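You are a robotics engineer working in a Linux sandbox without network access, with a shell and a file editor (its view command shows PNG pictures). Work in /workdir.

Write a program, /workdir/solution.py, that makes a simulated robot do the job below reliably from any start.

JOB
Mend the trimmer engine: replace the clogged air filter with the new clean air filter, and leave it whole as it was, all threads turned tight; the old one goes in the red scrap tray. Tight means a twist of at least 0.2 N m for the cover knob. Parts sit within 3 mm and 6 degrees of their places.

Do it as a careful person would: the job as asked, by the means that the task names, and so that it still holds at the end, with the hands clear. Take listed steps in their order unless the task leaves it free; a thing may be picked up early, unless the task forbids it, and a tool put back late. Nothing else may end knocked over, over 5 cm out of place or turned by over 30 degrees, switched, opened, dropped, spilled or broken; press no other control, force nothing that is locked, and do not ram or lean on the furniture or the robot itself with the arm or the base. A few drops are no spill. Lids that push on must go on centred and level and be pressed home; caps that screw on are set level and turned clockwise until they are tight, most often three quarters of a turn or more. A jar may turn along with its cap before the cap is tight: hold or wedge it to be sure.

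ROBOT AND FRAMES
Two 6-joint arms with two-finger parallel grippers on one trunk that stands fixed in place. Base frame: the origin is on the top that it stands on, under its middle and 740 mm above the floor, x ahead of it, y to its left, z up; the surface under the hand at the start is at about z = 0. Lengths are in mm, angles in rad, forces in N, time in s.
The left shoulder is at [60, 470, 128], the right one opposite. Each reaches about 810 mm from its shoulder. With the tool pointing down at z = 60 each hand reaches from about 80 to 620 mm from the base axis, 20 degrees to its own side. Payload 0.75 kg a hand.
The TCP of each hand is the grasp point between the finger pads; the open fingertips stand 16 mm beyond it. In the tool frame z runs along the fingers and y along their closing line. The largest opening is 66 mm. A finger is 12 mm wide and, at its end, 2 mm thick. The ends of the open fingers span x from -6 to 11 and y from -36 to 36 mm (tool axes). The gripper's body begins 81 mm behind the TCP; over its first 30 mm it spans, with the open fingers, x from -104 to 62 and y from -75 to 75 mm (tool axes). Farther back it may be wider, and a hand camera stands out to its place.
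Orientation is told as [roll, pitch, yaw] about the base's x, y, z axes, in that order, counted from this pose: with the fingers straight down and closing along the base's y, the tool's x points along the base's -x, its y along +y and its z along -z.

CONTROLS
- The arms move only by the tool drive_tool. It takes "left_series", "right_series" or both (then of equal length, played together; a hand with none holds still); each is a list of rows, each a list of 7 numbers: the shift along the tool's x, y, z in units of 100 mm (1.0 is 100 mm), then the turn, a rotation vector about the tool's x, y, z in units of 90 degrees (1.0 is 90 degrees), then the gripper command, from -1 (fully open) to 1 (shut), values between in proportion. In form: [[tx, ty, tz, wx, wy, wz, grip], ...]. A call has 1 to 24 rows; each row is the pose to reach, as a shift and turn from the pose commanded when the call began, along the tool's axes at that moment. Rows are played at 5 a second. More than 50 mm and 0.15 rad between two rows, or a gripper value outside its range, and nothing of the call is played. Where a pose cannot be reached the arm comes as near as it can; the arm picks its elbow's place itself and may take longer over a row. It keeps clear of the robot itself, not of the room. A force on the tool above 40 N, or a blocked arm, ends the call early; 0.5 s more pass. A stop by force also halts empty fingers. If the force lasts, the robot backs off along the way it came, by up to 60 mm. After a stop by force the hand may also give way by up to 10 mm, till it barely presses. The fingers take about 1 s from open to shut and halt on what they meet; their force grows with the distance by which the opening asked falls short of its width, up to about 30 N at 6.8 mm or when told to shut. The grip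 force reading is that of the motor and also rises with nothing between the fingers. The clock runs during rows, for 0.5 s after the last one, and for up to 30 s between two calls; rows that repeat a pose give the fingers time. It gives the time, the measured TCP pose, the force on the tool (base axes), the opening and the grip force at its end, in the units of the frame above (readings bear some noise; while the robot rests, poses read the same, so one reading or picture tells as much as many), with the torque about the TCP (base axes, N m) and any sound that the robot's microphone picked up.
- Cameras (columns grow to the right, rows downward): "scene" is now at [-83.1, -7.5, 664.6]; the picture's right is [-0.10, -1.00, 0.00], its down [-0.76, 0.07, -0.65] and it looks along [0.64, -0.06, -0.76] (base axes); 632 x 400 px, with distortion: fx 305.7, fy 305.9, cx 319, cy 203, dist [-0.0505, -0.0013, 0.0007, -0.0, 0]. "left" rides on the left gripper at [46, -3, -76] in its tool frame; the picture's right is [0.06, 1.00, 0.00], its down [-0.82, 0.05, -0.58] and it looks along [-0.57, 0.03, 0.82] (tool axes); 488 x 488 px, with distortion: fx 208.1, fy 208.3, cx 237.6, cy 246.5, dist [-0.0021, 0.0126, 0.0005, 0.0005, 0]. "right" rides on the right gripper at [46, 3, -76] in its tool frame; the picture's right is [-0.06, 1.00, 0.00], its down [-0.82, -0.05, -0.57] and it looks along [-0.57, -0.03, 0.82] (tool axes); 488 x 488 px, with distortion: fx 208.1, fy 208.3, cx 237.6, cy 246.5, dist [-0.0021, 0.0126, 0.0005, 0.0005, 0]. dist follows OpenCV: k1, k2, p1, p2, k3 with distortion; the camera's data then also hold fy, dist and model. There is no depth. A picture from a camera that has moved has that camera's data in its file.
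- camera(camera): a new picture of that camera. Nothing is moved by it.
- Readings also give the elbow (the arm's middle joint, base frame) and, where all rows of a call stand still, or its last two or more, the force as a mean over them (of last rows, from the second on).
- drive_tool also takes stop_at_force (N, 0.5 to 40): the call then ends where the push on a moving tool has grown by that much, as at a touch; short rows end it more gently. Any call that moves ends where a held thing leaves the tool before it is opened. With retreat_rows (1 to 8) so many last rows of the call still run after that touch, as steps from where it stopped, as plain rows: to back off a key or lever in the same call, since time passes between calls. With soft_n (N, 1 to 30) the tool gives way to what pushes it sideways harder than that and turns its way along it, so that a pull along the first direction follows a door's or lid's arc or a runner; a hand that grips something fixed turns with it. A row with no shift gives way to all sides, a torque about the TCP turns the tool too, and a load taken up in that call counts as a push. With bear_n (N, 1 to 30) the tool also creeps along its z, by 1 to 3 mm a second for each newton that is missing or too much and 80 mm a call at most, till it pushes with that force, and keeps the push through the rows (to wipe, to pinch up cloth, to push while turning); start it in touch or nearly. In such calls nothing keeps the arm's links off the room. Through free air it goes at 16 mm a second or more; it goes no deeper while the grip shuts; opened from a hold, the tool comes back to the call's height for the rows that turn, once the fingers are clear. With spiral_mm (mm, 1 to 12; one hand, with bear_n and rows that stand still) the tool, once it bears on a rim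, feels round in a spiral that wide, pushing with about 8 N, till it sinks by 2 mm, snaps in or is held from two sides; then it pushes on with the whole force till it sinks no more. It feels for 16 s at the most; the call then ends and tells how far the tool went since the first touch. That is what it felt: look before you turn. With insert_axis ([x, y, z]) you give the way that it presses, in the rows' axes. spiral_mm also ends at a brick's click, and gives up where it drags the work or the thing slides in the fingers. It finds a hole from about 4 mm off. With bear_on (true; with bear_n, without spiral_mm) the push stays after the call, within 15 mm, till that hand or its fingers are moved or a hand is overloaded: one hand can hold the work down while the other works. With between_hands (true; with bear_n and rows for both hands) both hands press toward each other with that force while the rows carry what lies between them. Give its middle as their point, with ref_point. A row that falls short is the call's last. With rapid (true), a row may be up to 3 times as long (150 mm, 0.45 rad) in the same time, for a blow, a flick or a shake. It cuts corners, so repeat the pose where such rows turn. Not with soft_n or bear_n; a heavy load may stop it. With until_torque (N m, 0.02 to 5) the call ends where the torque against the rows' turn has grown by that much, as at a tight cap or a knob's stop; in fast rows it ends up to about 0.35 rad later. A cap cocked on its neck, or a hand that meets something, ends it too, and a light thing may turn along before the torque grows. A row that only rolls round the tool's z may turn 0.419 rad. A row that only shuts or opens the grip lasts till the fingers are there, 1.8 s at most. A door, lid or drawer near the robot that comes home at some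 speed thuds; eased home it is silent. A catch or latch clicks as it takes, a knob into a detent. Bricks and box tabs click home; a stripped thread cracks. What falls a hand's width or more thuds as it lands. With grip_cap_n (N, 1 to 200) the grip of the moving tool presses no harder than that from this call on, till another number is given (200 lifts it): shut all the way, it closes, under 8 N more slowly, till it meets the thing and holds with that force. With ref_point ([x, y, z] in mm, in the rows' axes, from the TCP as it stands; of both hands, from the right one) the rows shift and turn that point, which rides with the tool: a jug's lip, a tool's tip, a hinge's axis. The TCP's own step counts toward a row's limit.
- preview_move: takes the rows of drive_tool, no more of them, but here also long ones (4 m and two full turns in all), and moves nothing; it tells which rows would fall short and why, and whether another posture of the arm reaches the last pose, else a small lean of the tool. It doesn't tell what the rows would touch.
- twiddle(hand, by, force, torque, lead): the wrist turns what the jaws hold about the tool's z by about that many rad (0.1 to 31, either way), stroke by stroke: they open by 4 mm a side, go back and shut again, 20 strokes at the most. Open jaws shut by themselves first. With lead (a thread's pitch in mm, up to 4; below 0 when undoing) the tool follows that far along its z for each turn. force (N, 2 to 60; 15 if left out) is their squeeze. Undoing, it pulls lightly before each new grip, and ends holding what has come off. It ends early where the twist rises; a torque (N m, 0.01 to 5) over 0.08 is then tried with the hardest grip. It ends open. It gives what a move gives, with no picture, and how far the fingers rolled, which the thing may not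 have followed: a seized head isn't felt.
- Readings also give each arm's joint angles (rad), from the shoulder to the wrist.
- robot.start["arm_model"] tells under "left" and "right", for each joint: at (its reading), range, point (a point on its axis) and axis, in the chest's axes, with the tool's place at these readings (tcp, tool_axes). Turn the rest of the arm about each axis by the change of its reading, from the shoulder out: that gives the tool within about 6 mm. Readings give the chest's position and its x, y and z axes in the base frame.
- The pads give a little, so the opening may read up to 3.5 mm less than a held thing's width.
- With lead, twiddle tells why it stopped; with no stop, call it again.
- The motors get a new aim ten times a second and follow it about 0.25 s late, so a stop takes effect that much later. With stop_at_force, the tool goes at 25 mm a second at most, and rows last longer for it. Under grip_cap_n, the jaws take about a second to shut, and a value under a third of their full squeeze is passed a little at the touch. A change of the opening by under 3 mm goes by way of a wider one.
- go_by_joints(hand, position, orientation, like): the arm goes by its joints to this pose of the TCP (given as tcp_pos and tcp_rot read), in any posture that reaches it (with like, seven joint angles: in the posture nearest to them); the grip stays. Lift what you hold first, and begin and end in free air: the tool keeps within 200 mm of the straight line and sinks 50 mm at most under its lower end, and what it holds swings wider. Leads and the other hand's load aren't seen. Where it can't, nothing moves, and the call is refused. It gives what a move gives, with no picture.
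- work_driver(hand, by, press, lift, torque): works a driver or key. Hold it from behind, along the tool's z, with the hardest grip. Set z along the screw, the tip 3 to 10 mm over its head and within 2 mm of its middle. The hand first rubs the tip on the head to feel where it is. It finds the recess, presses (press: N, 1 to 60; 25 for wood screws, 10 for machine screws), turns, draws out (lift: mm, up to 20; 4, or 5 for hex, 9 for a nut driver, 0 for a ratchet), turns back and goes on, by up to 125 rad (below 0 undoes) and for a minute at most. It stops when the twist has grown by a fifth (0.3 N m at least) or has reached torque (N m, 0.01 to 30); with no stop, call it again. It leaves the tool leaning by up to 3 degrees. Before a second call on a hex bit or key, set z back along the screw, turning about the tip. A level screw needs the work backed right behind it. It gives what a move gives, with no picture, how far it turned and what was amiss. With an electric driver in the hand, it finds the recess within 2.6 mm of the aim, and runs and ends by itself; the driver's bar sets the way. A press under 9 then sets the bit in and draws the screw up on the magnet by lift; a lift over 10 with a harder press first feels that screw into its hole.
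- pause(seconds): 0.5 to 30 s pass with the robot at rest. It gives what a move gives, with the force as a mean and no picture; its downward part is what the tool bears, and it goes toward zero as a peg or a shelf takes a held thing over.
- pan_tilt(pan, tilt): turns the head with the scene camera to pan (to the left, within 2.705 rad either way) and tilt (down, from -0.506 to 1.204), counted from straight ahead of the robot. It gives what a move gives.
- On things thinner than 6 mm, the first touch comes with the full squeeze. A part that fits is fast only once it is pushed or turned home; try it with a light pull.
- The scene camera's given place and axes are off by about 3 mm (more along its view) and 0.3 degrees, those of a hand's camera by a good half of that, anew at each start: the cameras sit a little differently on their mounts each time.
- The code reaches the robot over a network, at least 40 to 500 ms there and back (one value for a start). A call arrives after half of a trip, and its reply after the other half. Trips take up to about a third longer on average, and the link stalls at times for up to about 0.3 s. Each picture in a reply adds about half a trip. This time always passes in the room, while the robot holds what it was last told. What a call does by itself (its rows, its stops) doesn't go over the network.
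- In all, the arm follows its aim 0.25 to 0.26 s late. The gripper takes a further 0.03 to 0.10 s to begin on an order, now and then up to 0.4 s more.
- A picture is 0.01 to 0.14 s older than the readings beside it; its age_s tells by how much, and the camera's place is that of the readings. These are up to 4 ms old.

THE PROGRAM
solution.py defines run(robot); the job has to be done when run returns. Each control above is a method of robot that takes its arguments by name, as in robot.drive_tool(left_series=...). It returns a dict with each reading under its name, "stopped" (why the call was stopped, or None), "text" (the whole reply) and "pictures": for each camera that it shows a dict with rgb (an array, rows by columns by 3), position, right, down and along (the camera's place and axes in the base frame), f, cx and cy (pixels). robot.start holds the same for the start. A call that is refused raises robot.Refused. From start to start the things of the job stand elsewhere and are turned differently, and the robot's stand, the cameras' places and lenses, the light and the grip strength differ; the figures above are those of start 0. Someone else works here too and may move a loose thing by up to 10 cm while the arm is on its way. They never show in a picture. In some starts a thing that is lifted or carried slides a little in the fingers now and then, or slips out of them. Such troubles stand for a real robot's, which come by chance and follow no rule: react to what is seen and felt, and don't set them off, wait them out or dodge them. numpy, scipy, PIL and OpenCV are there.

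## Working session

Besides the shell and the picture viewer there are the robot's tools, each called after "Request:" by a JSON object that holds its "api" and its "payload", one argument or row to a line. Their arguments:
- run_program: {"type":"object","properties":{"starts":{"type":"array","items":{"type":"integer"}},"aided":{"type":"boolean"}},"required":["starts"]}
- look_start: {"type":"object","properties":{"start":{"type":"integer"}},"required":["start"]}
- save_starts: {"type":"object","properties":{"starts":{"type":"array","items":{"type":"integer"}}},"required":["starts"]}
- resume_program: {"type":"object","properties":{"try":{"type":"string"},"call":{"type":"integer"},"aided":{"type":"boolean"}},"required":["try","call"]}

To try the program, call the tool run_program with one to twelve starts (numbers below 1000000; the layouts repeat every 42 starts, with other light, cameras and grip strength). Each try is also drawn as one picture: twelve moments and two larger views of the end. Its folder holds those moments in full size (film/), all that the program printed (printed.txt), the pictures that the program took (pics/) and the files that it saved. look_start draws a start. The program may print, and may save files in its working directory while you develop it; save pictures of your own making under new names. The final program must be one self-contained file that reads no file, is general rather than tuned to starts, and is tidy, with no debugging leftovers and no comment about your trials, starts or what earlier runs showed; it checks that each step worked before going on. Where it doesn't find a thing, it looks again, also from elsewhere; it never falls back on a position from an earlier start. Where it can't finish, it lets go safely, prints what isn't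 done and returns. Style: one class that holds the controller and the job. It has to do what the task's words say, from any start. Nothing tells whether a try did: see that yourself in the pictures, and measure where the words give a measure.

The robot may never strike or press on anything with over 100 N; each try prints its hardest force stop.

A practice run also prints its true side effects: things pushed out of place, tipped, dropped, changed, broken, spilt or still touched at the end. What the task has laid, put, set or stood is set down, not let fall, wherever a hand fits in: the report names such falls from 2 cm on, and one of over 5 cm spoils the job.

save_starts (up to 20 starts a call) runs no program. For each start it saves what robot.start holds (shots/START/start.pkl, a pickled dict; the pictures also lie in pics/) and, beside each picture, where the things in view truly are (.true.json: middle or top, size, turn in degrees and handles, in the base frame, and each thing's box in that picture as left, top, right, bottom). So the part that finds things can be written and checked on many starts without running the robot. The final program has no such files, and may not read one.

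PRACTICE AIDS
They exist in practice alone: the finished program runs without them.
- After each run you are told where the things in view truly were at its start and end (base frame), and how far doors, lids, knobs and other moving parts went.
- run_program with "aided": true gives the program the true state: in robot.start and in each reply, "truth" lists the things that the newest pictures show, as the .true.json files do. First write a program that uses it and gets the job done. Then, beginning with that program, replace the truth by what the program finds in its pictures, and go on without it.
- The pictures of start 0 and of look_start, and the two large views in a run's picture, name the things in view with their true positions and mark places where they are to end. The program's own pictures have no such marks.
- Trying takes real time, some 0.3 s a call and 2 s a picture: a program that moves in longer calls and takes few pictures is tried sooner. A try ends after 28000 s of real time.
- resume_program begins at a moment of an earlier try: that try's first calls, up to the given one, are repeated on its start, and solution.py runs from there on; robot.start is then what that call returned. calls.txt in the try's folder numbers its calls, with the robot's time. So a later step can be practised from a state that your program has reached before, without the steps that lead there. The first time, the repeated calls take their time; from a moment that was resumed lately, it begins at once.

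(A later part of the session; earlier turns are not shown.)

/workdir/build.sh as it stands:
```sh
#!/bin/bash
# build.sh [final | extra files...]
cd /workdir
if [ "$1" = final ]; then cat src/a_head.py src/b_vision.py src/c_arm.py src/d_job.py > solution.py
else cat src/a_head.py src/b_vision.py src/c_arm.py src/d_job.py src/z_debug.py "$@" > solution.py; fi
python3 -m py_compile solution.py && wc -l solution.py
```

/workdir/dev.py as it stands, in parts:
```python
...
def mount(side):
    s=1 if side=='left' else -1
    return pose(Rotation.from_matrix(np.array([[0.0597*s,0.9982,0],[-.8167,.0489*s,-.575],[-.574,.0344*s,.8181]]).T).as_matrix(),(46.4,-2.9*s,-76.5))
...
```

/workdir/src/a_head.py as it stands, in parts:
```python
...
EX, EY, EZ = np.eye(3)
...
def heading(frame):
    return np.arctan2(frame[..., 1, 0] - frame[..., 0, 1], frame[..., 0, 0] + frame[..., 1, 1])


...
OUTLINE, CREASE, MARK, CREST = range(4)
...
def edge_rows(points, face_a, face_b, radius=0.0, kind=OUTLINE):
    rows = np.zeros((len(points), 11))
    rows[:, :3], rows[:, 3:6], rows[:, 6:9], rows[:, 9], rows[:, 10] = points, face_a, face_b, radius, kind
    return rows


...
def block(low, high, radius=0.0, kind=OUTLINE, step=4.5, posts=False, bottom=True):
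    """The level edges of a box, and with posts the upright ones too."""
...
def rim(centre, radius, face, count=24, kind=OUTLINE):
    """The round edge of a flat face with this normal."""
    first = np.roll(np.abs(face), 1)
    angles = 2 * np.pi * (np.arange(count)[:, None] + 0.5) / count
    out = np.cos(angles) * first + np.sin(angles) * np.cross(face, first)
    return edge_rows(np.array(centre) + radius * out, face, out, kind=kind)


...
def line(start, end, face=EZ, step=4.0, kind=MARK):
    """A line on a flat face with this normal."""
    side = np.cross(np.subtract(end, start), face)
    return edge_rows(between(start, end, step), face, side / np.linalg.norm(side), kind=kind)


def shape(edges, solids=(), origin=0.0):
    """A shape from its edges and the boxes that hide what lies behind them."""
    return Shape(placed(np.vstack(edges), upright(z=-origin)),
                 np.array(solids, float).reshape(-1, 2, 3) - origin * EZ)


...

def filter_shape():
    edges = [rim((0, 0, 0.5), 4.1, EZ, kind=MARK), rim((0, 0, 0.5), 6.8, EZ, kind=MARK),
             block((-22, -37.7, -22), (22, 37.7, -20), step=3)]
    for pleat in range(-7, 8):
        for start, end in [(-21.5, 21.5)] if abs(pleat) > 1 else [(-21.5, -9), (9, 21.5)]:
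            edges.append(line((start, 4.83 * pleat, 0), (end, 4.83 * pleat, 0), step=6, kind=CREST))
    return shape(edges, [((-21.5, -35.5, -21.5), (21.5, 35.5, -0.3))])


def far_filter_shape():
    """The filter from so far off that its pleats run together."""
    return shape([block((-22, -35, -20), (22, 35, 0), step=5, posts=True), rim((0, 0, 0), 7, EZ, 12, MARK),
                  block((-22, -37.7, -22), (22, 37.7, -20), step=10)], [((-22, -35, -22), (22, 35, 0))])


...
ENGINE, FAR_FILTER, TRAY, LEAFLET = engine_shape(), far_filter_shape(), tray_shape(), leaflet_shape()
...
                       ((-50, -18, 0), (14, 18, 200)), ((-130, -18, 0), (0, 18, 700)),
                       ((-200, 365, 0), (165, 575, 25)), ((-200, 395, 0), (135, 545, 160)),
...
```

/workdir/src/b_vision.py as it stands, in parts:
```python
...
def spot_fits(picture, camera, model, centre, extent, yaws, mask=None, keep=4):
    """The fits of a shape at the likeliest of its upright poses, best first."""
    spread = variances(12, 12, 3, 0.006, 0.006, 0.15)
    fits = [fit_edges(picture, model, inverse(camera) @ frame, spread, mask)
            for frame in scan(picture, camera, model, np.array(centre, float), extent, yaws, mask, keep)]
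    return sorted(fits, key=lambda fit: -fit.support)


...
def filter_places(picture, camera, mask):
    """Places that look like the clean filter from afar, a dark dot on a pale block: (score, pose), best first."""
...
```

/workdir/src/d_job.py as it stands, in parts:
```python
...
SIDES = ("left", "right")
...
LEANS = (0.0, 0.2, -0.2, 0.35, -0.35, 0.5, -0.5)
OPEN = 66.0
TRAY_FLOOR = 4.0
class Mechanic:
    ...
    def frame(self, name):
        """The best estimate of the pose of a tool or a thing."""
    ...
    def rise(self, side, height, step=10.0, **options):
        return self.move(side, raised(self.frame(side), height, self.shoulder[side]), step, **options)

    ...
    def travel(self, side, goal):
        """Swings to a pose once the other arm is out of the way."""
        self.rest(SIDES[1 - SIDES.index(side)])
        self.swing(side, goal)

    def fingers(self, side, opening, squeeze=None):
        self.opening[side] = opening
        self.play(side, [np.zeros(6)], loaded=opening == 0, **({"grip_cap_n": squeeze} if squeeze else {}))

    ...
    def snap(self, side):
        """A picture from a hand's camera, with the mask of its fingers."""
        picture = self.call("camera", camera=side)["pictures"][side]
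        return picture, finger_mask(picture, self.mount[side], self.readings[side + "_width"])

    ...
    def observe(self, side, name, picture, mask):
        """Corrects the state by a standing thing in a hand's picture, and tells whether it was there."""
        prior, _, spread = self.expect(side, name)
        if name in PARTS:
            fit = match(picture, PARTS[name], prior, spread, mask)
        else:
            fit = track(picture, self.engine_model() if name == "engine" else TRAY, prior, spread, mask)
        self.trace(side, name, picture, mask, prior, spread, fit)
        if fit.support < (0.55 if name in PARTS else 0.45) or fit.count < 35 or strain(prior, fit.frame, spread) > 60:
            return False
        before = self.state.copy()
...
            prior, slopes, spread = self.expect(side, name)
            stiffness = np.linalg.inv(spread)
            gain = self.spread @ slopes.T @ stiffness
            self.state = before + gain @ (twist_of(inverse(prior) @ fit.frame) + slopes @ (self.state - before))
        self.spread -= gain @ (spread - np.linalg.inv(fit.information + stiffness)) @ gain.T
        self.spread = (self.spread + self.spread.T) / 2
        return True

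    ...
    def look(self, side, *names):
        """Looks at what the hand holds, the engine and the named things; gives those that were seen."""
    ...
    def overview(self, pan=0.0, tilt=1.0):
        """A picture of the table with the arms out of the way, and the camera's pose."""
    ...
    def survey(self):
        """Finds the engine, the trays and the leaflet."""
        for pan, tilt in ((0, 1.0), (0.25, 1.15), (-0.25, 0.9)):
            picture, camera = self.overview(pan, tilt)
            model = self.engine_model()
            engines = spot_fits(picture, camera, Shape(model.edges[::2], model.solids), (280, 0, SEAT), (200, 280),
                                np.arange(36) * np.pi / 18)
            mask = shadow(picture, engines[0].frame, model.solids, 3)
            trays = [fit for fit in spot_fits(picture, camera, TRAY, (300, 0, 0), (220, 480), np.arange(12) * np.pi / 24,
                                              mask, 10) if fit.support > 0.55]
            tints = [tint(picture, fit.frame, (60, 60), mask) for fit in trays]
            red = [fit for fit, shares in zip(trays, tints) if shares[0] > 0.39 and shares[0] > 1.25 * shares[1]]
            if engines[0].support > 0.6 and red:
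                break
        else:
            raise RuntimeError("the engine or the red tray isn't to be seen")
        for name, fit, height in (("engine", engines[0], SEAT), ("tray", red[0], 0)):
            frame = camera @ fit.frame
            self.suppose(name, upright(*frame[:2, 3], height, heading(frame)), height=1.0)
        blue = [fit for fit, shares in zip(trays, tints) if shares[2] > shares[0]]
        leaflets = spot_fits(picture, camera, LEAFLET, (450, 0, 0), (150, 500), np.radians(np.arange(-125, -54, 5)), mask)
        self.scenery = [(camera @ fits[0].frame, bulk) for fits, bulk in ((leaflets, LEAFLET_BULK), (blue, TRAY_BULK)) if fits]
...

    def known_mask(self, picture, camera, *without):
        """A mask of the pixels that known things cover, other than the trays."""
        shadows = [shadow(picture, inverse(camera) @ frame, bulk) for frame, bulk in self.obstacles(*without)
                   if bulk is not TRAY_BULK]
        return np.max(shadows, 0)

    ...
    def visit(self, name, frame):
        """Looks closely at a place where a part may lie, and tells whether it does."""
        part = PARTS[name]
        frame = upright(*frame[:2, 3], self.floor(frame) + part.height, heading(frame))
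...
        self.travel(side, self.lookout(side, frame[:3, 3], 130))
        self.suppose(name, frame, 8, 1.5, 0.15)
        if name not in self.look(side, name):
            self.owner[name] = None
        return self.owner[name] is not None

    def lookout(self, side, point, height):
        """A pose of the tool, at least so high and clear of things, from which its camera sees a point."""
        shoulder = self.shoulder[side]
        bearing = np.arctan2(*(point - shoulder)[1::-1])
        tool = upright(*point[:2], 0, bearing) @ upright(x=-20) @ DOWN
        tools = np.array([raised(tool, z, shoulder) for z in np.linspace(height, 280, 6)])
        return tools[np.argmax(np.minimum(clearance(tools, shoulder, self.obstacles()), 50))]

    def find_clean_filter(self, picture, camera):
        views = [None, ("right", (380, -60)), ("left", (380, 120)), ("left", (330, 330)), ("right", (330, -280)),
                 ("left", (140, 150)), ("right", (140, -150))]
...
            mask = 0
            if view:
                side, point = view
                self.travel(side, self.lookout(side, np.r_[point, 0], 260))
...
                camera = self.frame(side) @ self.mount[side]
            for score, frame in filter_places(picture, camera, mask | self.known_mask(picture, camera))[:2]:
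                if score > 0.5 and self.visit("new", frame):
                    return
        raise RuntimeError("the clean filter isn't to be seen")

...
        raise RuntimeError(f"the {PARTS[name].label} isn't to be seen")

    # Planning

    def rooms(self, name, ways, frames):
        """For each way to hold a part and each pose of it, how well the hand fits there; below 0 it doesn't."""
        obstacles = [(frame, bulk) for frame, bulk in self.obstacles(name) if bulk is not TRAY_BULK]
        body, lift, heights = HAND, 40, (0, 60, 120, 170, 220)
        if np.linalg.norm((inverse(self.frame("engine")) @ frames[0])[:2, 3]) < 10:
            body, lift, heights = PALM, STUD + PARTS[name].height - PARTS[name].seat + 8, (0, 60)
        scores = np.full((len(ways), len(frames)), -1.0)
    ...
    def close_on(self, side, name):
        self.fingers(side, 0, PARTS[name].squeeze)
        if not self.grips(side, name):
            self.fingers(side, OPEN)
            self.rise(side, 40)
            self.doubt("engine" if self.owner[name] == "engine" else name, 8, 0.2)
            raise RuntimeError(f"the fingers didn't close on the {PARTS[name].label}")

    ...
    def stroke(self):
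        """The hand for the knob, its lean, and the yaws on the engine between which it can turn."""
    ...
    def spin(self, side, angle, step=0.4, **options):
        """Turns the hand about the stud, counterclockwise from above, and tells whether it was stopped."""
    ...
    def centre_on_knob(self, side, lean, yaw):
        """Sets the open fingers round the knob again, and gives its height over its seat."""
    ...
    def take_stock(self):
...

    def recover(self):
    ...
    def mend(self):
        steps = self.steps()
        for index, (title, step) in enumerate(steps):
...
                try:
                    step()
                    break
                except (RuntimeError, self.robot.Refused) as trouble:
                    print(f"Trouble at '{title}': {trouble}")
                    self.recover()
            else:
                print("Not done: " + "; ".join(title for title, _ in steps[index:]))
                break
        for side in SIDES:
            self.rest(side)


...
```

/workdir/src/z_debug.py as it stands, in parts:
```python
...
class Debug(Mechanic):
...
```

View /workdir/v/a.png

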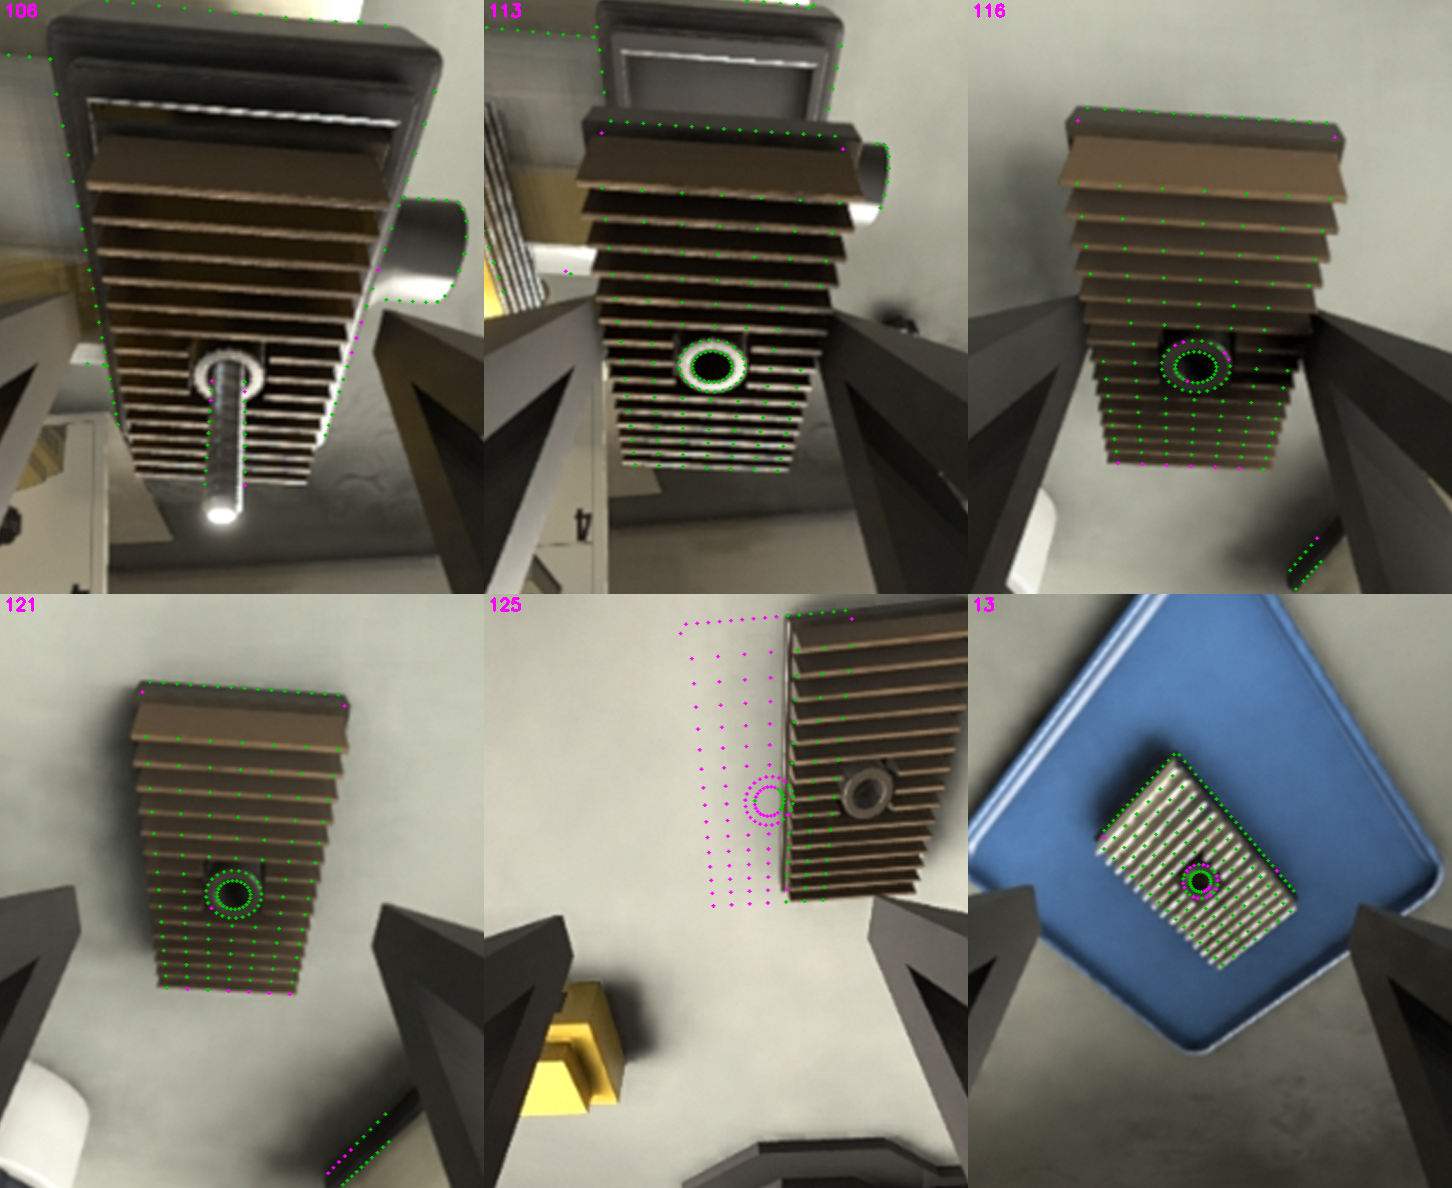

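```bash
cd /workdir && python3 - <<'EOF'
s=open('src/a_head.py').read()
s=s.replace("((-130, -18, 0), (0, 18, 700))","((-100, -18, 0), (0, 18, 520))")
a=s.index('def filter_shape'); b=s.index('def far_filter_shape')
s=s[:a]+'''def filter_shape():
    edges = [rim((0, 0, 0.5), 4.1, EZ, kind=MARK), rim((0, 0, 0.5), 6.8, EZ, kind=MARK),
             block((-22, -37.7, -22), (22, 37.7, -20), kind=CREASE, step=3)]
    for pleat in range(-7, 8):
        y, depths = 4.83 * pleat, (1.3, 2.6) if abs(pleat) < 7 else (1.5, 4, 7, 10, 13, 16)
        for start, end in [(-21.5, 21.5)] if abs(pleat) > 1 else [(-21.5, -9), (9, 21.5)]:
            edges.append(line((start, y, 0), (end, y, 0), step=7, kind=CREST))
        for i, j in product((-1, 1), (-1, 1)):
            edges.append(edge_rows([(22.3 * i, y + 0.5 * j, -depth) for depth in depths], i * EX, j * EY))
    return shape(edges, [((-21.3, -33.3, -21.5), (21.3, 33.3, -0.3))])


'''+s[b:]
open('src/a_head.py','w').write(s)

s=open('src/d_job.py').read()
a=s.index('    def find_clean_filter('); b=s.index('    # Planning')
s=s[:a]+'''    def view(self, side, point, height):
        """A picture of the table round a point from a hand's camera, that camera's pose, and the fingers' mask."""
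        self.travel(side, self.lookout(side, np.r_[point, 0], height))
        picture, mask = self.snap(side)
        self.observe(side, "engine", picture, mask)
        return picture, self.frame(side) @ self.mount[side], mask

    def search(self, name):
        """Looks for a part: where it was last, then all over the table from above and from each hand."""
        part, last = PARTS[name], self.frame(name)
        views = [lambda: (*self.overview(), 0)] + [lambda side=side, point=point: self.view(side, point, 260)
                                                   for side, point in LOOKOUTS]
        if last[2, 3] > 0:
            views.insert(0, lambda: self.view(self.nearest(last[:3, 3]), last[:2, 3], 200))
        for view in views:
            picture, camera, mask = view()
            mask = mask | self.known_mask(picture, camera)
            if name == "new":
                places = filter_places(picture, camera, mask)
            else:
                yaws = heading(last) + (np.arange(-9, 9) * np.pi / 18 if name != "knob" else np.zeros(1))
                model = FAR_FILTER if name == "old" else part.shape
                places = [(fit.support, camera @ fit.frame)
                          for fit in spot_fits(picture, camera, model, (300, 0, part.height), (260, 440), yaws, mask)]
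            print("   places", [(round(score, 2), frame[:2, 3].round()) for score, frame in places[:4]])
            if any(score > 0.5 and self.visit(name, frame) for score, frame in places[:2]):
                return
        raise RuntimeError(f"the {part.label} isn't to be seen")

'''+s[b:]
s=s.replace('''        side = min(SIDES, key=lambda side: np.linalg.norm(frame[:3, 3] - self.shoulder[side]))
''','''        side = self.nearest(frame[:3, 3])
''')
s=s.replace('''    def lookout(self''','''    def nearest(self, point):
        return min(SIDES, key=lambda side: np.linalg.norm(point - self.shoulder[side]))

    def lookout(self''')
s=s.replace('''OPEN = 66.0''','''LOOKOUTS = (("right", (380, -60)), ("left", (380, 120)), ("left", (330, 330)), ("right", (330, -280)),
            ("left", (140, 150)), ("right", (140, -150)))
OPEN = 66.0''')
s=s.replace('''        self.find_clean_filter(*self.survey())''','''        self.survey()
        self.search("new")''')
s=s.replace('''if fits]
        return picture, camera
''','''if fits]
''')
s=s.replace("for _ in range(2):\n                try","for _ in range(3):\n                try")
open('src/d_job.py','w').write(s)
EOF
cat > src/x1.py <<'EOF'


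def tighten_knob(self):
    side, lean, low, high = self.stroke()
    part = PARTS["knob"]
    for _ in range(14):
        self.spin(side, high - low)
        height = self.centre_on_knob(side, lean, high)
        self.close_on(side, "knob")
        if self.spin(side, low - high, *((0.4,) if height > 1.5 else (0.23,)), until_torque=0.12):
            break
        self.fingers(side, part.width + 18)
    self.look(side, "knob")
    for i in range(24):
        if self.readings["left_joint angles"][6] < -2.7:
            break
        self.spin(side, -0.05)
        if i % 3 == 2:
            self.look(side, "knob")
        if abs(self.readings["left_moment"][2]) > 0.9:
            break
    self.fingers(side, part.width + 18)
    self.rise(side, 30)
    self.look(side, "knob")
Debug.tighten_knob = tighten_knob
EOF
./build.sh src/x1.py
```

```text
1506 solution.py
```

Request:
{"api": "run_program", "payload": {
  "starts": [0,6],
  "aided": true
}}

```text
start 0: the program ran to its end; ended at 278 s after 147 calls; force stops 0; side effects: none; picture: runs/014_start0/film.png
truly, at the start (base frame, mm): trimmer engine middle [261.0, 4.0, 99.0], turned -102.0 degrees; clean air filter middle [385.0, 313.0, 15.0], turned -69.0 degrees; filter cover middle [274.0, 56.0, 157.0], turned -102.0 degrees; cover knob middle [274.0, 56.0, 186.0], turned -102.0 degrees; scrap tray top [259.0, -286.0, 4.0], turned -83.0 degrees; blue spares tray middle [385.0, 313.0, 6.0], turned -69.0 degrees; red scrap tray middle [259.0, -286.0, 6.0], turned -83.0 degrees; engine leaflet middle [529.0, -269.0, 133.0], turned -90.0 degrees
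truly, at the end (base frame, mm): trimmer engine middle [259.0, 8.0, 99.0], turned -100.0 degrees; clean air filter middle [385.0, 313.0, 15.0], turned -69.0 degrees; filter cover middle [255.0, 264.0, 19.0], turned -93.0 degrees; cover knob middle [432.0, 182.0, 10.0], turned 20.0 degrees; clogged air filter middle [148.0, 101.0, 11.0], turned 175.0 degrees; scrap tray top [259.0, -286.0, 4.0], turned -83.0 degrees; red scrap tray middle [259.0, -286.0, 6.0], turned -83.0 degrees; blue spares tray middle [385.0, 313.0, 6.0], turned -69.0 degrees; engine leaflet middle [529.0, -269.0, 133.0], turned -90.0 degrees; blue t-shirt middle [396.0, 696.0, 2.0], its own corners (two of the hem, then the upper outer ends) [[229.0, 465.0, 2.0], [562.0, 465.0, 2.0], [648.0, 811.0, 3.0], [143.0, 811.0, 3.0]], the middle of its top edge [396.0, 899.0, 2.0], 100% lying open
 [113.0, 146.0, 11.0] 178.0 0 est [109.8 150.3  11.1]
    d131 t241 r to [110. 148.  55.] err [ 1.6 -1.5 -9.3] [0.1 1.1 0. ] F [-0.2, 4.4, 2.9] w 62.6 n 3 
    p132 engine/ sup 0.00 n 0 strain 0 [0. 0. 0.] [0. 0. 0.]
    p132 old/table sup 0.07 n 234 strain 1 [-0.4 -0.6  0.5] [ 0.4 -0.2  0.1]
Trouble at 'put the clogged filter in the red tray': the clogged filter isn't where it was
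[recover ] n=132 t=241
    d134 t245 r to [111. 145.  80.] err [-0.1 -1.5 -7.6] [-0.2  1.   0.5] F [-1.4, -17.0, -1.6] w 66.0 n 5 
[search old] n=134 t=245
    d136 t254 r to [ 260. -423.  310.] err [-1.4 -0.7 -3.9] [-0.7  0.7  0.3] F [4.4, 1.5, 3.1] w 66.0 n 36 
    d137 t258 l to [107. 170. 200.] err [ 1.4  0.3 -1. ] [-0.7  0.2 -0.2] F [-1.2, -0.1, 3.7] w 62.4 n 14 
    p138 engine/ sup 0.69 n 154 strain 1 [ 1.1 -0.8  1.2] [ 0.1 -0.1 -0.2]
   places [(np.float64(0.74), array([353., 274.])), (np.float64(0.62), array([144., 108.])), (np.float64(0.56), array([368., 271.])), (np.float64(0.51), array([211., 273.]))]
[visit old] n=138 t=258
    d139 t262 l to [337. 285. 130.] err [ 0.2 -2.2 -1. ] [0.6 0.3 0.4] F [1.1, 0.0, 3.7] w 62.4 n 10 
    p140 engine/ sup 0.93 n 10 strain 2 [ 1.7 -0.   1. ] [ 0.  -0.1 -0.1]
    p140 old/table sup 0.25 n 230 strain 1 [ 6.5 -2.9  0.3] [0.  0.  2.5]
[visit old] n=140 t=262
    d141 t267 l to [140. 128. 160.] err [ 1.7 -0.4 -2.7] [-0.4  0.6 -0. ] F [0.6, -0.4, 2.9] w 62.4 n 14 
    p142 engine/ sup 0.71 n 184 strain 1 [ 0.3  0.5 -0.5] [-0.   0.1  0. ]
    p142 old/table sup 0.76 n 229 strain 1 [-2.4  3.1 -1.7] [-0.   0.1 -0.6]
      = TE [259.0, 8.0] -100.0 T old [148.0, 101.0, 11.0] 175.0 0 est [146.4 105.3   9.8]
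[plan old] n=142 t=267
Trouble at 'put the clogged filter in the red tray': no hand can get at the clogged filter
[recover ] n=142 t=267
    d144 t271 l to [141. 128. 197.] err [-0.4 -1.  -5.4] [-0.2  1.   0.3] F [0.6, -1.5, -5.6] w 65.5 n 4 
[plan old] n=144 t=271
Trouble at 'put the clogged filter in the red tray': no hand can get at the clogged filter
[recover ] n=144 t=271
    d146 t274 l to [141. 127. 232.] err [-0.2 -0.9  0.2] [-0.   0.1 -0.1] F [0.0, -1.3, -5.0] w 65.5 n 4 
Not done: put the clogged filter in the red tray; fit the clean filter; fit the cover; start the knob on its thread; tighten the knob
    d147 t278 l to [260. 423. 310.] err [-1.4  0.6  1. ] [ 1.5  0.2 -0.2] F [5.4, -1.7, 3.9] w 65.5 n 15 
END t 277.5 calls 147 offsets [ -2.   8.  -1. -67.  59. -70.] [ 1.2 -1.7  1.3] [ 2. -2.  4. -9. 26. 20.] [-0.1 -0.6 -0.1]

start 6: the program ran to its end; ended at 442 s after 268 calls; force stops 0; side effects: none; picture: runs/014_start6/film.png
truly, at the start (base frame, mm): trimmer engine middle [241.0, -30.0, 99.0], turned -97.0 degrees; clean air filter middle [386.0, 321.0, 15.0], turned -95.0 degrees; filter cover middle [249.0, 22.0, 157.0], turned -97.0 degrees; cover knob middle [249.0, 22.0, 186.0], turned -97.0 degrees; scrap tray top [278.0, -266.0, 4.0], turned -78.0 degrees; engine leaflet middle [519.0, -203.0, 133.0], turned -90.0 degrees; red scrap tray middle [278.0, -266.0, 6.0], turned -78.0 degrees; blue spares tray middle [386.0, 321.0, 6.0], turned -95.0 degrees
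truly, at the end (base frame, mm): trimmer engine middle [241.0, -29.0, 99.0], turned -96.0 degrees; clean air filter middle [249.0, 23.0, 149.0], turned -96.0 degrees; filter cover middle [228.0, 247.0, 19.0], turned -180.0 degrees; cover knob middle [385.0, 193.0, 10.0], turned 24.0 degrees; clogged air filter middle [272.0, -263.0, 15.0], turned 12.0 degrees; scrap tray top [278.0, -266.0, 4.0], turned -78.0 degrees; blue spares tray middle [386.0, 321.0, 6.0], turned -95.0 degrees; red scrap tray middle [278.0, -266.0, 6.0], turned -78.0 degrees; engine leaflet middle [519.0, -203.0, 133.0], turned -90.0 degrees; blue t-shirt middle [396.0, 696.0, 2.0], its own corners (two of the hem, then the upper outer ends) [[229.0, 465.0, 2.0], [562.0, 465.0, 2.0], [648.0, 811.0, 3.0], [144.0, 811.0, 3.0]], the middle of its top edge [396.0, 899.0, 2.0], 100% lying open
0 4 est [253.5  23.6 201.2]
    ! 256 ["stopped in row 4 (left hand): the force on the tool changed by as much as was asked; the commanded pose now lies on the row's line"]
    d256 t419 l to [253.  23. 205.] err [1.6 0.  4.6] [-0.5  0.1 -0.4] F [0.2, -0.6, -1.4] w 44.5 n 7 STOP
    p257 new/left sup 0.75 n 189 strain 0 [-0. -0. -0.] [ 0.   0.2 -0.1]
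    p257 engine/ sup 0.87 n 132 strain 1 [-0.  -0.1 -0.3] [ 0.  0. -0.]
      = new [-0.2  1.6 45.7] [ 0.1 -0.3] yaw -179.7 inhand [0.3 0.5 2.7] [ 0.5 -0.2] TE [241.0, -29.0] -96.0 T new [248.0, 23.0, 198.0] -96.0 4 est [254.7  23.5 196. ]
    ! 258 ["stopped in row 2 (left hand): the force on the tool changed by as much as was asked; the commanded pose now lies on the row's line"]
    d258 t421 l to [253.  23. 159.] err [ 1.6  0.  43.4] [-0.3  0.5  0. ] F [7.3, -14.7, 4.9] w 44.5 n 26 STOP
    p259 new/left sup 0.74 n 189 strain 0 [-0.   0.   0.1] [-0.1  0.1 -0.1]
    p259 engine/ sup 0.85 n 120 strain 0 [-0.1 -0.3 -0.1] [-0.1  0.  -0. ]
      = new [-0.1  1.6 38.5] [ 0.4 -0.2] yaw 179.9 inhand [0.4 0.4 2.7] [ 0.6 -0.1] TE [241.0, -29.0] -96.0 T new [248.0, 23.0, 190.0] -97.0 4 est [254.6  23.5 188.9]
    d261 t428 l to [253.  23. 159.] err [1.  1.1 4.7] [ 1.1 -1.  -0.3] F [7.2, -14.2, 4.5] w 44.5 n 22 
    p262 new/left sup 0.76 n 189 strain 0 [ 0.2  0.  -0. ] [-0.1  0.   0.1]
    p262 engine/ sup 0.82 n 102 strain 1 [ 0.2 -0.3  0.4] [ 0.  -0.  -0.2]
      = new [-1.4  1.1 -0.6] [-1.1  1.2] yaw -179.6 inhand [0.4 0.6 2.7] [ 0.7 -0. ] TE [241.0, -29.0] -96.0 T new [248.0, 24.0, 152.0] -96.0 4 est [254.2  24.5 149.7]
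    d264 t432 l to [254.  24. 194.] err [-2.3  2.4  2. ] [0.  0.1 0.2] F [-1.9, 4.9, -4.2] w 62.5 n 3 
    p265 engine/ sup 0.80 n 181 strain 3 [ 0.3  0.6 -0.4] [ 0.1 -0.   0. ]
    p265 new/engine sup 0.77 n 201 strain 6 [-1.2 -0.5 -3.7] [-2.4 -0.8 -0.5]
      = new [-0.1  1.6 -4.2] [-3.5  0.3] yaw 179.9 TE [241.0, -29.0] -96.0 T new [249.0, 23.0, 149.0] -96.0 0 est [255.2  23.2 146.1]
Trouble at 'fit the clean filter': the clean filter isn't seated
[recover ] n=265 t=432
    d267 t437 l to [251.  27. 237.] err [-0.5  1.3  6.7] [ 0.6 -0.4 -0.3] F [-5.7, 12.3, -5.9] w 65.5 n 4 
Not done: fit the clean filter; fit the cover; start the knob on its thread; tighten the knob
    d268 t442 l to [260. 423. 310.] err [-2.9  2.8 -0.5] [0.7 0.2 0.3] F [5.1, -1.4, 4.0] w 65.5 n 18 
END t 441.6 calls 268 offsets [ 23.  13.   1. -45. -34.  30.] [-0.5 -0.7  4.2] [ -4.   1.  -1. -19.   2.  26.] [-0.1  0.5 -0.8]
```

```bash
cd /workdir; ls; wc -l src/*.py; cat build.sh; cat src/a_head.py
```

```text
V.pkl
V2.pkl
V3.pkl
V3b.pkl
V4.pkl
V5.pkl
__pycache__
an1.py
an10.py
an11.py
an12.py
an13.py
an14.py
an2.py
an3.py
an4.py
an5.py
an6.py
an7.py
an8.py
an9.py
ba0.py
ba1.py
ba2.py
base.py
build.sh
data0.py
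data1.py
dev.py
exp1.py
exp2.py
exp3.py
exp4.py
fing.py
fing2.py
fing3.py
kin.py
mock.py
model0.py
model1.py
model2.py
mont.py
o0
o1
ov.py
par.pkl
par2.pkl
pics
poses0.pkl
runs
shots
solution.py
src
start0
t1.py
t2.py
t3.py
t4.py
tab.py
v
vis0.py
vis1.py
vis2.py
zoom.py
  259 src/a_head.py
  263 src/b_vision.py
  138 src/c_arm.py
  732 src/d_job.py
   25 src/x1.py
   89 src/z_debug.py
 1506 total
#!/bin/bash
# build.sh [final | extra files...]
cd /workdir
if [ "$1" = final ]; then cat src/a_head.py src/b_vision.py src/c_arm.py src/d_job.py > solution.py
else cat src/a_head.py src/b_vision.py src/c_arm.py src/d_job.py src/z_debug.py "$@" > solution.py; fi
python3 -m py_compile solution.py && wc -l solution.py
"""Replaces the air filter of the trimmer engine and puts the clogged one in the scrap tray.

Things are found by laying wire models of them onto the pictures. Since the hands are not
quite where the joints say, every look through a hand's camera also corrects a running
estimate of that arm's joint offsets. Lengths are in mm and angles in rad.
"""
from collections import namedtuple
from itertools import product

import cv2
import numpy as np
from scipy.spatial.transform import Rotation

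EX, EY, EZ = np.eye(3)


# Frames

def turn(vector):
    return Rotation.from_rotvec(vector).as_matrix()


def pose(rotation=np.eye(3), position=(0, 0, 0)):
    frame = np.eye(4)
    frame[:3, :3], frame[:3, 3] = rotation, position
    return frame


def upright(x=0.0, y=0.0, z=0.0, yaw=0.0):
    return pose(turn(yaw * EZ), (x, y, z))


def heading(frame):
    return np.arctan2(frame[..., 1, 0] - frame[..., 0, 1], frame[..., 0, 0] + frame[..., 1, 1])


def inverse(frame):
    return pose(frame[:3, :3].T, -frame[:3, :3].T @ frame[:3, 3])


def carry(frame, points):
    return np.asarray(points, float) @ frame[:3, :3].T + frame[:3, 3]


def nudge(twist):
    return pose(turn(twist[3:]), twist[:3])


def twist_of(frame):
    return np.r_[frame[:3, 3], Rotation.from_matrix(frame[:3, :3]).as_rotvec()]


def twist_map(frame):
    """The matrix that takes a small twist from a frame's own axes to those it is given in."""
    rotation = frame[:3, :3]
    return np.block([[rotation, np.cross(np.eye(3), frame[:3, 3]) @ rotation], [np.zeros((3, 3)), rotation]])


def variances(*deviations):
    return np.diag(np.square(deviations))


def wrapped(angle, period=2 * np.pi):
    return (angle + period / 2) % period - period / 2


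# Wire models. An edge sample holds its point, the normals of the two faces that meet there,
# the radius that rounds them off, and its kind.

OUTLINE, CREASE, MARK, CREST = range(4)
Shape = namedtuple("Shape", "edges solids")


def edge_rows(points, face_a, face_b, radius=0.0, kind=OUTLINE):
    rows = np.zeros((len(points), 11))
    rows[:, :3], rows[:, 3:6], rows[:, 6:9], rows[:, 9], rows[:, 10] = points, face_a, face_b, radius, kind
    return rows


def placed(edges, frame):
    rows = edges.copy()
    rows[:, :9] = (edges[:, :9].reshape(-1, 3) @ frame[:3, :3].T).reshape(-1, 9)
    rows[:, :3] += frame[:3, 3]
    return rows


def between(start, end, step):
    start, end = np.array(start, float), np.array(end, float)
    count = max(2, int(np.linalg.norm(end - start) / step + 0.37))
    return start + (np.arange(count)[:, None] + 0.5) / count * (end - start)


def block(low, high, radius=0.0, kind=OUTLINE, step=4.5, posts=False, bottom=True):
    """The level edges of a box, and with posts the upright ones too."""
    rows = []
    for along, sign_a, sign_b in product(range(2 + posts), (-1, 1), (-1, 1)):
        a, b = sign_a * np.eye(3)[(along + 1) % 3], sign_b * np.eye(3)[(along + 2) % 3]
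        if bottom or (a + b)[2] >= 0:
            start = np.where(a + b > 0, np.subtract(high, radius), np.add(low, radius))
            end = start.copy()
            end[along] = high[along] - radius
            rows.append(edge_rows(between(start, end, step), a, b, radius, kind))
    return np.vstack(rows)


def rim(centre, radius, face, count=24, kind=OUTLINE):
    """The round edge of a flat face with this normal."""
    first = np.roll(np.abs(face), 1)
    angles = 2 * np.pi * (np.arange(count)[:, None] + 0.5) / count
    out = np.cos(angles) * first + np.sin(angles) * np.cross(face, first)
    return edge_rows(np.array(centre) + radius * out, face, out, kind=kind)


def rod(start, end, radius, step=4.5):
    """The outline of a cylinder that lies along one of the axes."""
    along = int(np.argmax(np.abs(np.subtract(end, start))))
    a, b = np.eye(3)[(along + 1) % 3], np.eye(3)[(along + 2) % 3]
    points = between(start, end, step)
    return np.vstack([edge_rows(points, i * a, j * b, radius) for i, j in product((-1, 1), (-1, 1))])


def line(start, end, face=EZ, step=4.0, kind=MARK):
    """A line on a flat face with this normal."""
    side = np.cross(np.subtract(end, start), face)
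    return edge_rows(between(start, end, step), face, side / np.linalg.norm(side), kind=kind)


def shape(edges, solids=(), origin=0.0):
    """A shape from its edges and the boxes that hide what lies behind them."""
    return Shape(placed(np.vstack(edges), upright(z=-origin)),
                 np.array(solids, float).reshape(-1, 2, 3) - origin * EZ)


def lattice(low, high, step=20):
    """Points that fill a box."""
    axes = [np.linspace(a, b, int(np.ceil((b - a) / step)) + 1) for a, b in zip(low, high)]
    return np.stack(np.meshgrid(*axes), -1).reshape(-1, 3)


SEAT = 138.0
STUD = 49.0


def engine_shape():
    """The bare engine. Its origin is the foot of the stud, and x points to the cylinder."""
    label = [(70.7, -16, 184.1), (118.3, -16, 184.1), (118.3, 3.8, 184.1), (70.7, 3.8, 184.1)]
    fuel_cap = np.vstack([rim((0, 0, 0), 17.4, EZ), rim((0, 0, -12.7), 17.4, -EZ),
                          rod((0, 0, -12.7), (0, 0, 0), 17.4)])
    edges = [line(label[i - 1], label[i]) for i in range(4)] + [
        placed(fuel_cap, pose(turn(0.81 * EX), (102.4, -70.1, 58.7))),
        block((58.2, -28.3, 164), (128.9, 68.6, 183.6), 8.2),
        block((-37.4, -62.9, 0), (141.5, 74.5, 9.8), step=8),
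        block((-35, -66.8, 8.2), (142.8, 78.9, 55.9), 16.2, step=6),
        block((-30.9, -48.2, 111.6), (30.9, 48.2, SEAT), 3.1),
        rod((126, -42.1, 135), (164, -42.1, 135), 6.9),
        rod((20, 5.8, 91.5), (115, 5.8, 91.5), 40, 5),
        rod((-64.5, 5.8, 91.5), (-47.5, 5.8, 91.5), 14.8),
        rim((-64.5, 5.8, 91.5), 14.8, -EX, 20),
        rod((0, 0, 160), (0, 0, SEAT + STUD - 1), 3.1, 2.5)]
    solids = [((60.7, -25.8, 166.5), (126.4, 66.1, 181.1)), ((60.2, -28.3, 110), (128.9, 74.6, 163)),
              ((92.4, -75.1, 40), (112.4, -58.1, 54.7)), ((-34, -65.8, 24.4), (141.8, 77.9, 39.7)),
              ((-29, -60.8, 10.8), (136.8, 72.9, 49.9)), ((-25, -22.2, 63.5), (160, 33.8, 119.5)),
              ((-25, -32.2, 81.5), (160, 43.8, 101.5)), ((125, -46.2, 66.5), (160, 57.8, 116.5)),
              ((-64, -4.6, 81.1), (-20, 16.2, 101.9)), ((-40, -16.2, 71.5), (-20, 27.8, 111.5)),
              ((-29.8, -47.1, 112.6), (29.8, 47.1, 137))]
    return shape(edges, solids, SEAT)


def knob_shape():
    """Like the other parts, the knob has its origin in the middle of its top."""
    radii = np.array([17.0 if lobe == "1" else 14.2 for lobe in "00100110011001110111011100110011"])
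    angles = np.arange(32) * np.pi / 16
    corners = radii[:, None] * np.c_[np.cos(angles), np.sin(angles), np.zeros(32)]
    sides = np.roll(corners, -1, 0) - corners
    out = np.cross(sides, EZ) / np.linalg.norm(sides, axis=1, keepdims=True)
    edges = [edge_rows(corners + share * sides + z * EZ, face, out)
             for share in (0.3, 0.7) for z, face in ((-1.3, EZ), (-13.8, -EZ))]
    return shape(edges, [((-10, -10, -20), (10, 10, -2.5)), ((-13.5, -4.5, -13.8), (13.5, 4.5, -2.5)),
                         ((-4.5, -13.5, -13.8), (4.5, 13.5, -2.5))])


def cover_shape():
    body, ridge = ((-30, -47, -38), (30, 47, -11.3)), ((-20, -36, -11.3), (20, 36, 0))
    return shape([block(*body, kind=CREASE, step=4, posts=True), block(*ridge, kind=CREASE, step=4, bottom=False),
                  rim((0, 0, 0), 4, EZ, 16, MARK)], [body, ridge])


def filter_shape():
    edges = [rim((0, 0, 0.5), 4.1, EZ, kind=MARK), rim((0, 0, 0.5), 6.8, EZ, kind=MARK),
             block((-22, -37.7, -22), (22, 37.7, -20), kind=CREASE, step=3)]
    for pleat in range(-7, 8):
        y, depths = 4.83 * pleat, (1.3, 2.6) if abs(pleat) < 7 else (1.5, 4, 7, 10, 13, 16)
        for start, end in [(-21.5, 21.5)] if abs(pleat) > 1 else [(-21.5, -9), (9, 21.5)]:
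            edges.append(line((start, y, 0), (end, y, 0), step=7, kind=CREST))
        for i, j in product((-1, 1), (-1, 1)):
            edges.append(edge_rows([(22.3 * i, y + 0.5 * j, -depth) for depth in depths], i * EX, j * EY))
    return shape(edges, [((-21.3, -33.3, -21.5), (21.3, 33.3, -0.3))])


def far_filter_shape():
    """The filter from so far off that its pleats run together."""
    return shape([block((-22, -35, -20), (22, 35, 0), step=5, posts=True), rim((0, 0, 0), 7, EZ, 12, MARK),
                  block((-22, -37.7, -22), (22, 37.7, -20), step=10)], [((-22, -35, -22), (22, 35, 0))])


def tray_shape():
    side = np.vstack([edge_rows(between((73.5, -66, 11.5), (73.5, 66, 11.5), 7), EZ, EX),
                      edge_rows(between((69.5, -66, 0), (69.5, 66, 0), 7), -EZ, EX)])
    return shape([placed(side, upright(yaw=quarter * np.pi / 2)) for quarter in range(4)])


def leaflet_shape():
    """The leaflet, which leans back along y from the middle of its foot."""
    edges = [line((-210, y, 0), (210, y, 0), step=12) for y in (0, 138, 268, 300)]
    edges += [line((x, 0, 0), (x, 300 if abs(x) > 100 else 268, 0), step=12) for x in (-210, -68, 68, 210)]
    return shape([placed(np.vstack(edges), pose(turn(1.054 * EX)))])


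def fingers_shape(opening):
    """The edges of the fingers' inner faces, in the tool's frame."""
    strokes = [((8.7, 15.7), (-1.6, 15.9), 2), ((-1.6, 15.9), (-13.6, -55), 3.3), ((4.4, -6.1), (-5.7, -58), 3.3),
               ((4.4, -6.1), (15.3, -47), 3.3), ((8.7, 15.7), (22.2, -42), 4)]
    return shape([line((a[0], side * opening / 2, a[1]), (b[0], side * opening / 2, b[1]), -side * EY, step)
                  for side in (-1, 1) for a, b, step in strokes])


def assembly(shapes, frames):
    """One shape made of several; the boxes of each are moved along with its origin."""
    return Shape(np.vstack([placed(part.edges, frame) for part, frame in zip(shapes, frames)]),
                 np.vstack([part.solids + frame[:3, 3] for part, frame in zip(shapes, frames)]))


# A part: its shape; the shapes and shifts to try once it is roughly found; its half sizes and height; the
# height of its top over the stud's foot; how far over its seat its hole meets the stud; the width where it
# is gripped; the height of the TCP over its top; the squeeze in N; and the turn that maps it on itself.
Part = namedtuple("Part", "label shape guises half height seat entry width hold squeeze period")
KNOB, COVER, FILTER = knob_shape(), cover_shape(), filter_shape()
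LOBES = [(assembly([KNOB], [upright(yaw=step * np.pi / 16)]), 0) for step in range(32)]
PLEATS = [(FILTER, 4.83 * step) for step in range(-2, 3)]
PARTS = {"knob": Part("knob", KNOB, LOBES, (17, 17), 20, 58, 11, 32, 1, 25, np.pi / 4),
         "cover": Part("cover", COVER, [(COVER, 0)], (30, 47), 38, 38, 24, 39, 7.5, 25, 2 * np.pi),
         "old": Part("clogged filter", FILTER, PLEATS, (22.5, 38), 22, 22, STUD, 44.5, 4, 18, np.pi),
         "new": Part("clean filter", FILTER, PLEATS, (22.5, 38), 22, 22, STUD, 44.5, 4, 18, np.pi)}
ENGINE, FAR_FILTER, TRAY, LEAFLET = engine_shape(), far_filter_shape(), tray_shape(), leaflet_shape()

# Boxes for the hands to keep clear of, each in its owner's frame, and points that fill a hand.
ENGINE_BULK = np.array([((-38, -68, 0), (144, 80, 57)), ((84, -84, 30), (120, -50, 73)),
                        ((-65, -36, 50), (115, 48, 133)), ((110, -52, 38), (171, 62, 146)),
                        ((-32, -49, 110), (32, 49, SEAT + 4)), ((50, -30, 110), (134, 80, 185)),
                        ((84, 18, 185), (106, 44, 198)), ((-4, -4, SEAT), (4, 4, SEAT + STUD))]) - SEAT * EZ
LEAFLET_BULK = np.array([((-212, 25 * k - 3, 0), (212, 195, 44 * k + 44)) for k in range(6)], float)
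TRAY_BULK = np.array([((-76, -76, 0), (76, 76, 12))], float)
ROBOT_BULK = np.array([((-45, -45, 0), (45, 45, 60)), ((-35, -28, 0), (25, 28, 105)),
                       ((-50, -18, 0), (14, 18, 200)), ((-100, -18, 0), (0, 18, 520)),
                       ((-200, 365, 0), (165, 575, 25)), ((-200, 395, 0), (135, 545, 160)),
                       ((-200, -575, 0), (165, -365, 25)), ((-200, -545, 0), (135, -395, 160))], float)
PALM = np.vstack([lattice((-104, -75, -135), (62, 75, -81), 28), lattice((-45, -45, -230), (45, 45, -135), 45)])
HAND = np.vstack([PALM, lattice((-16, -62, -81), (30, 62, -45), 25), lattice((-10, -48, -45), (20, 48, -15), 25),
                  lattice((-6, -36, -15), (11, 36, 16), 18)])
```

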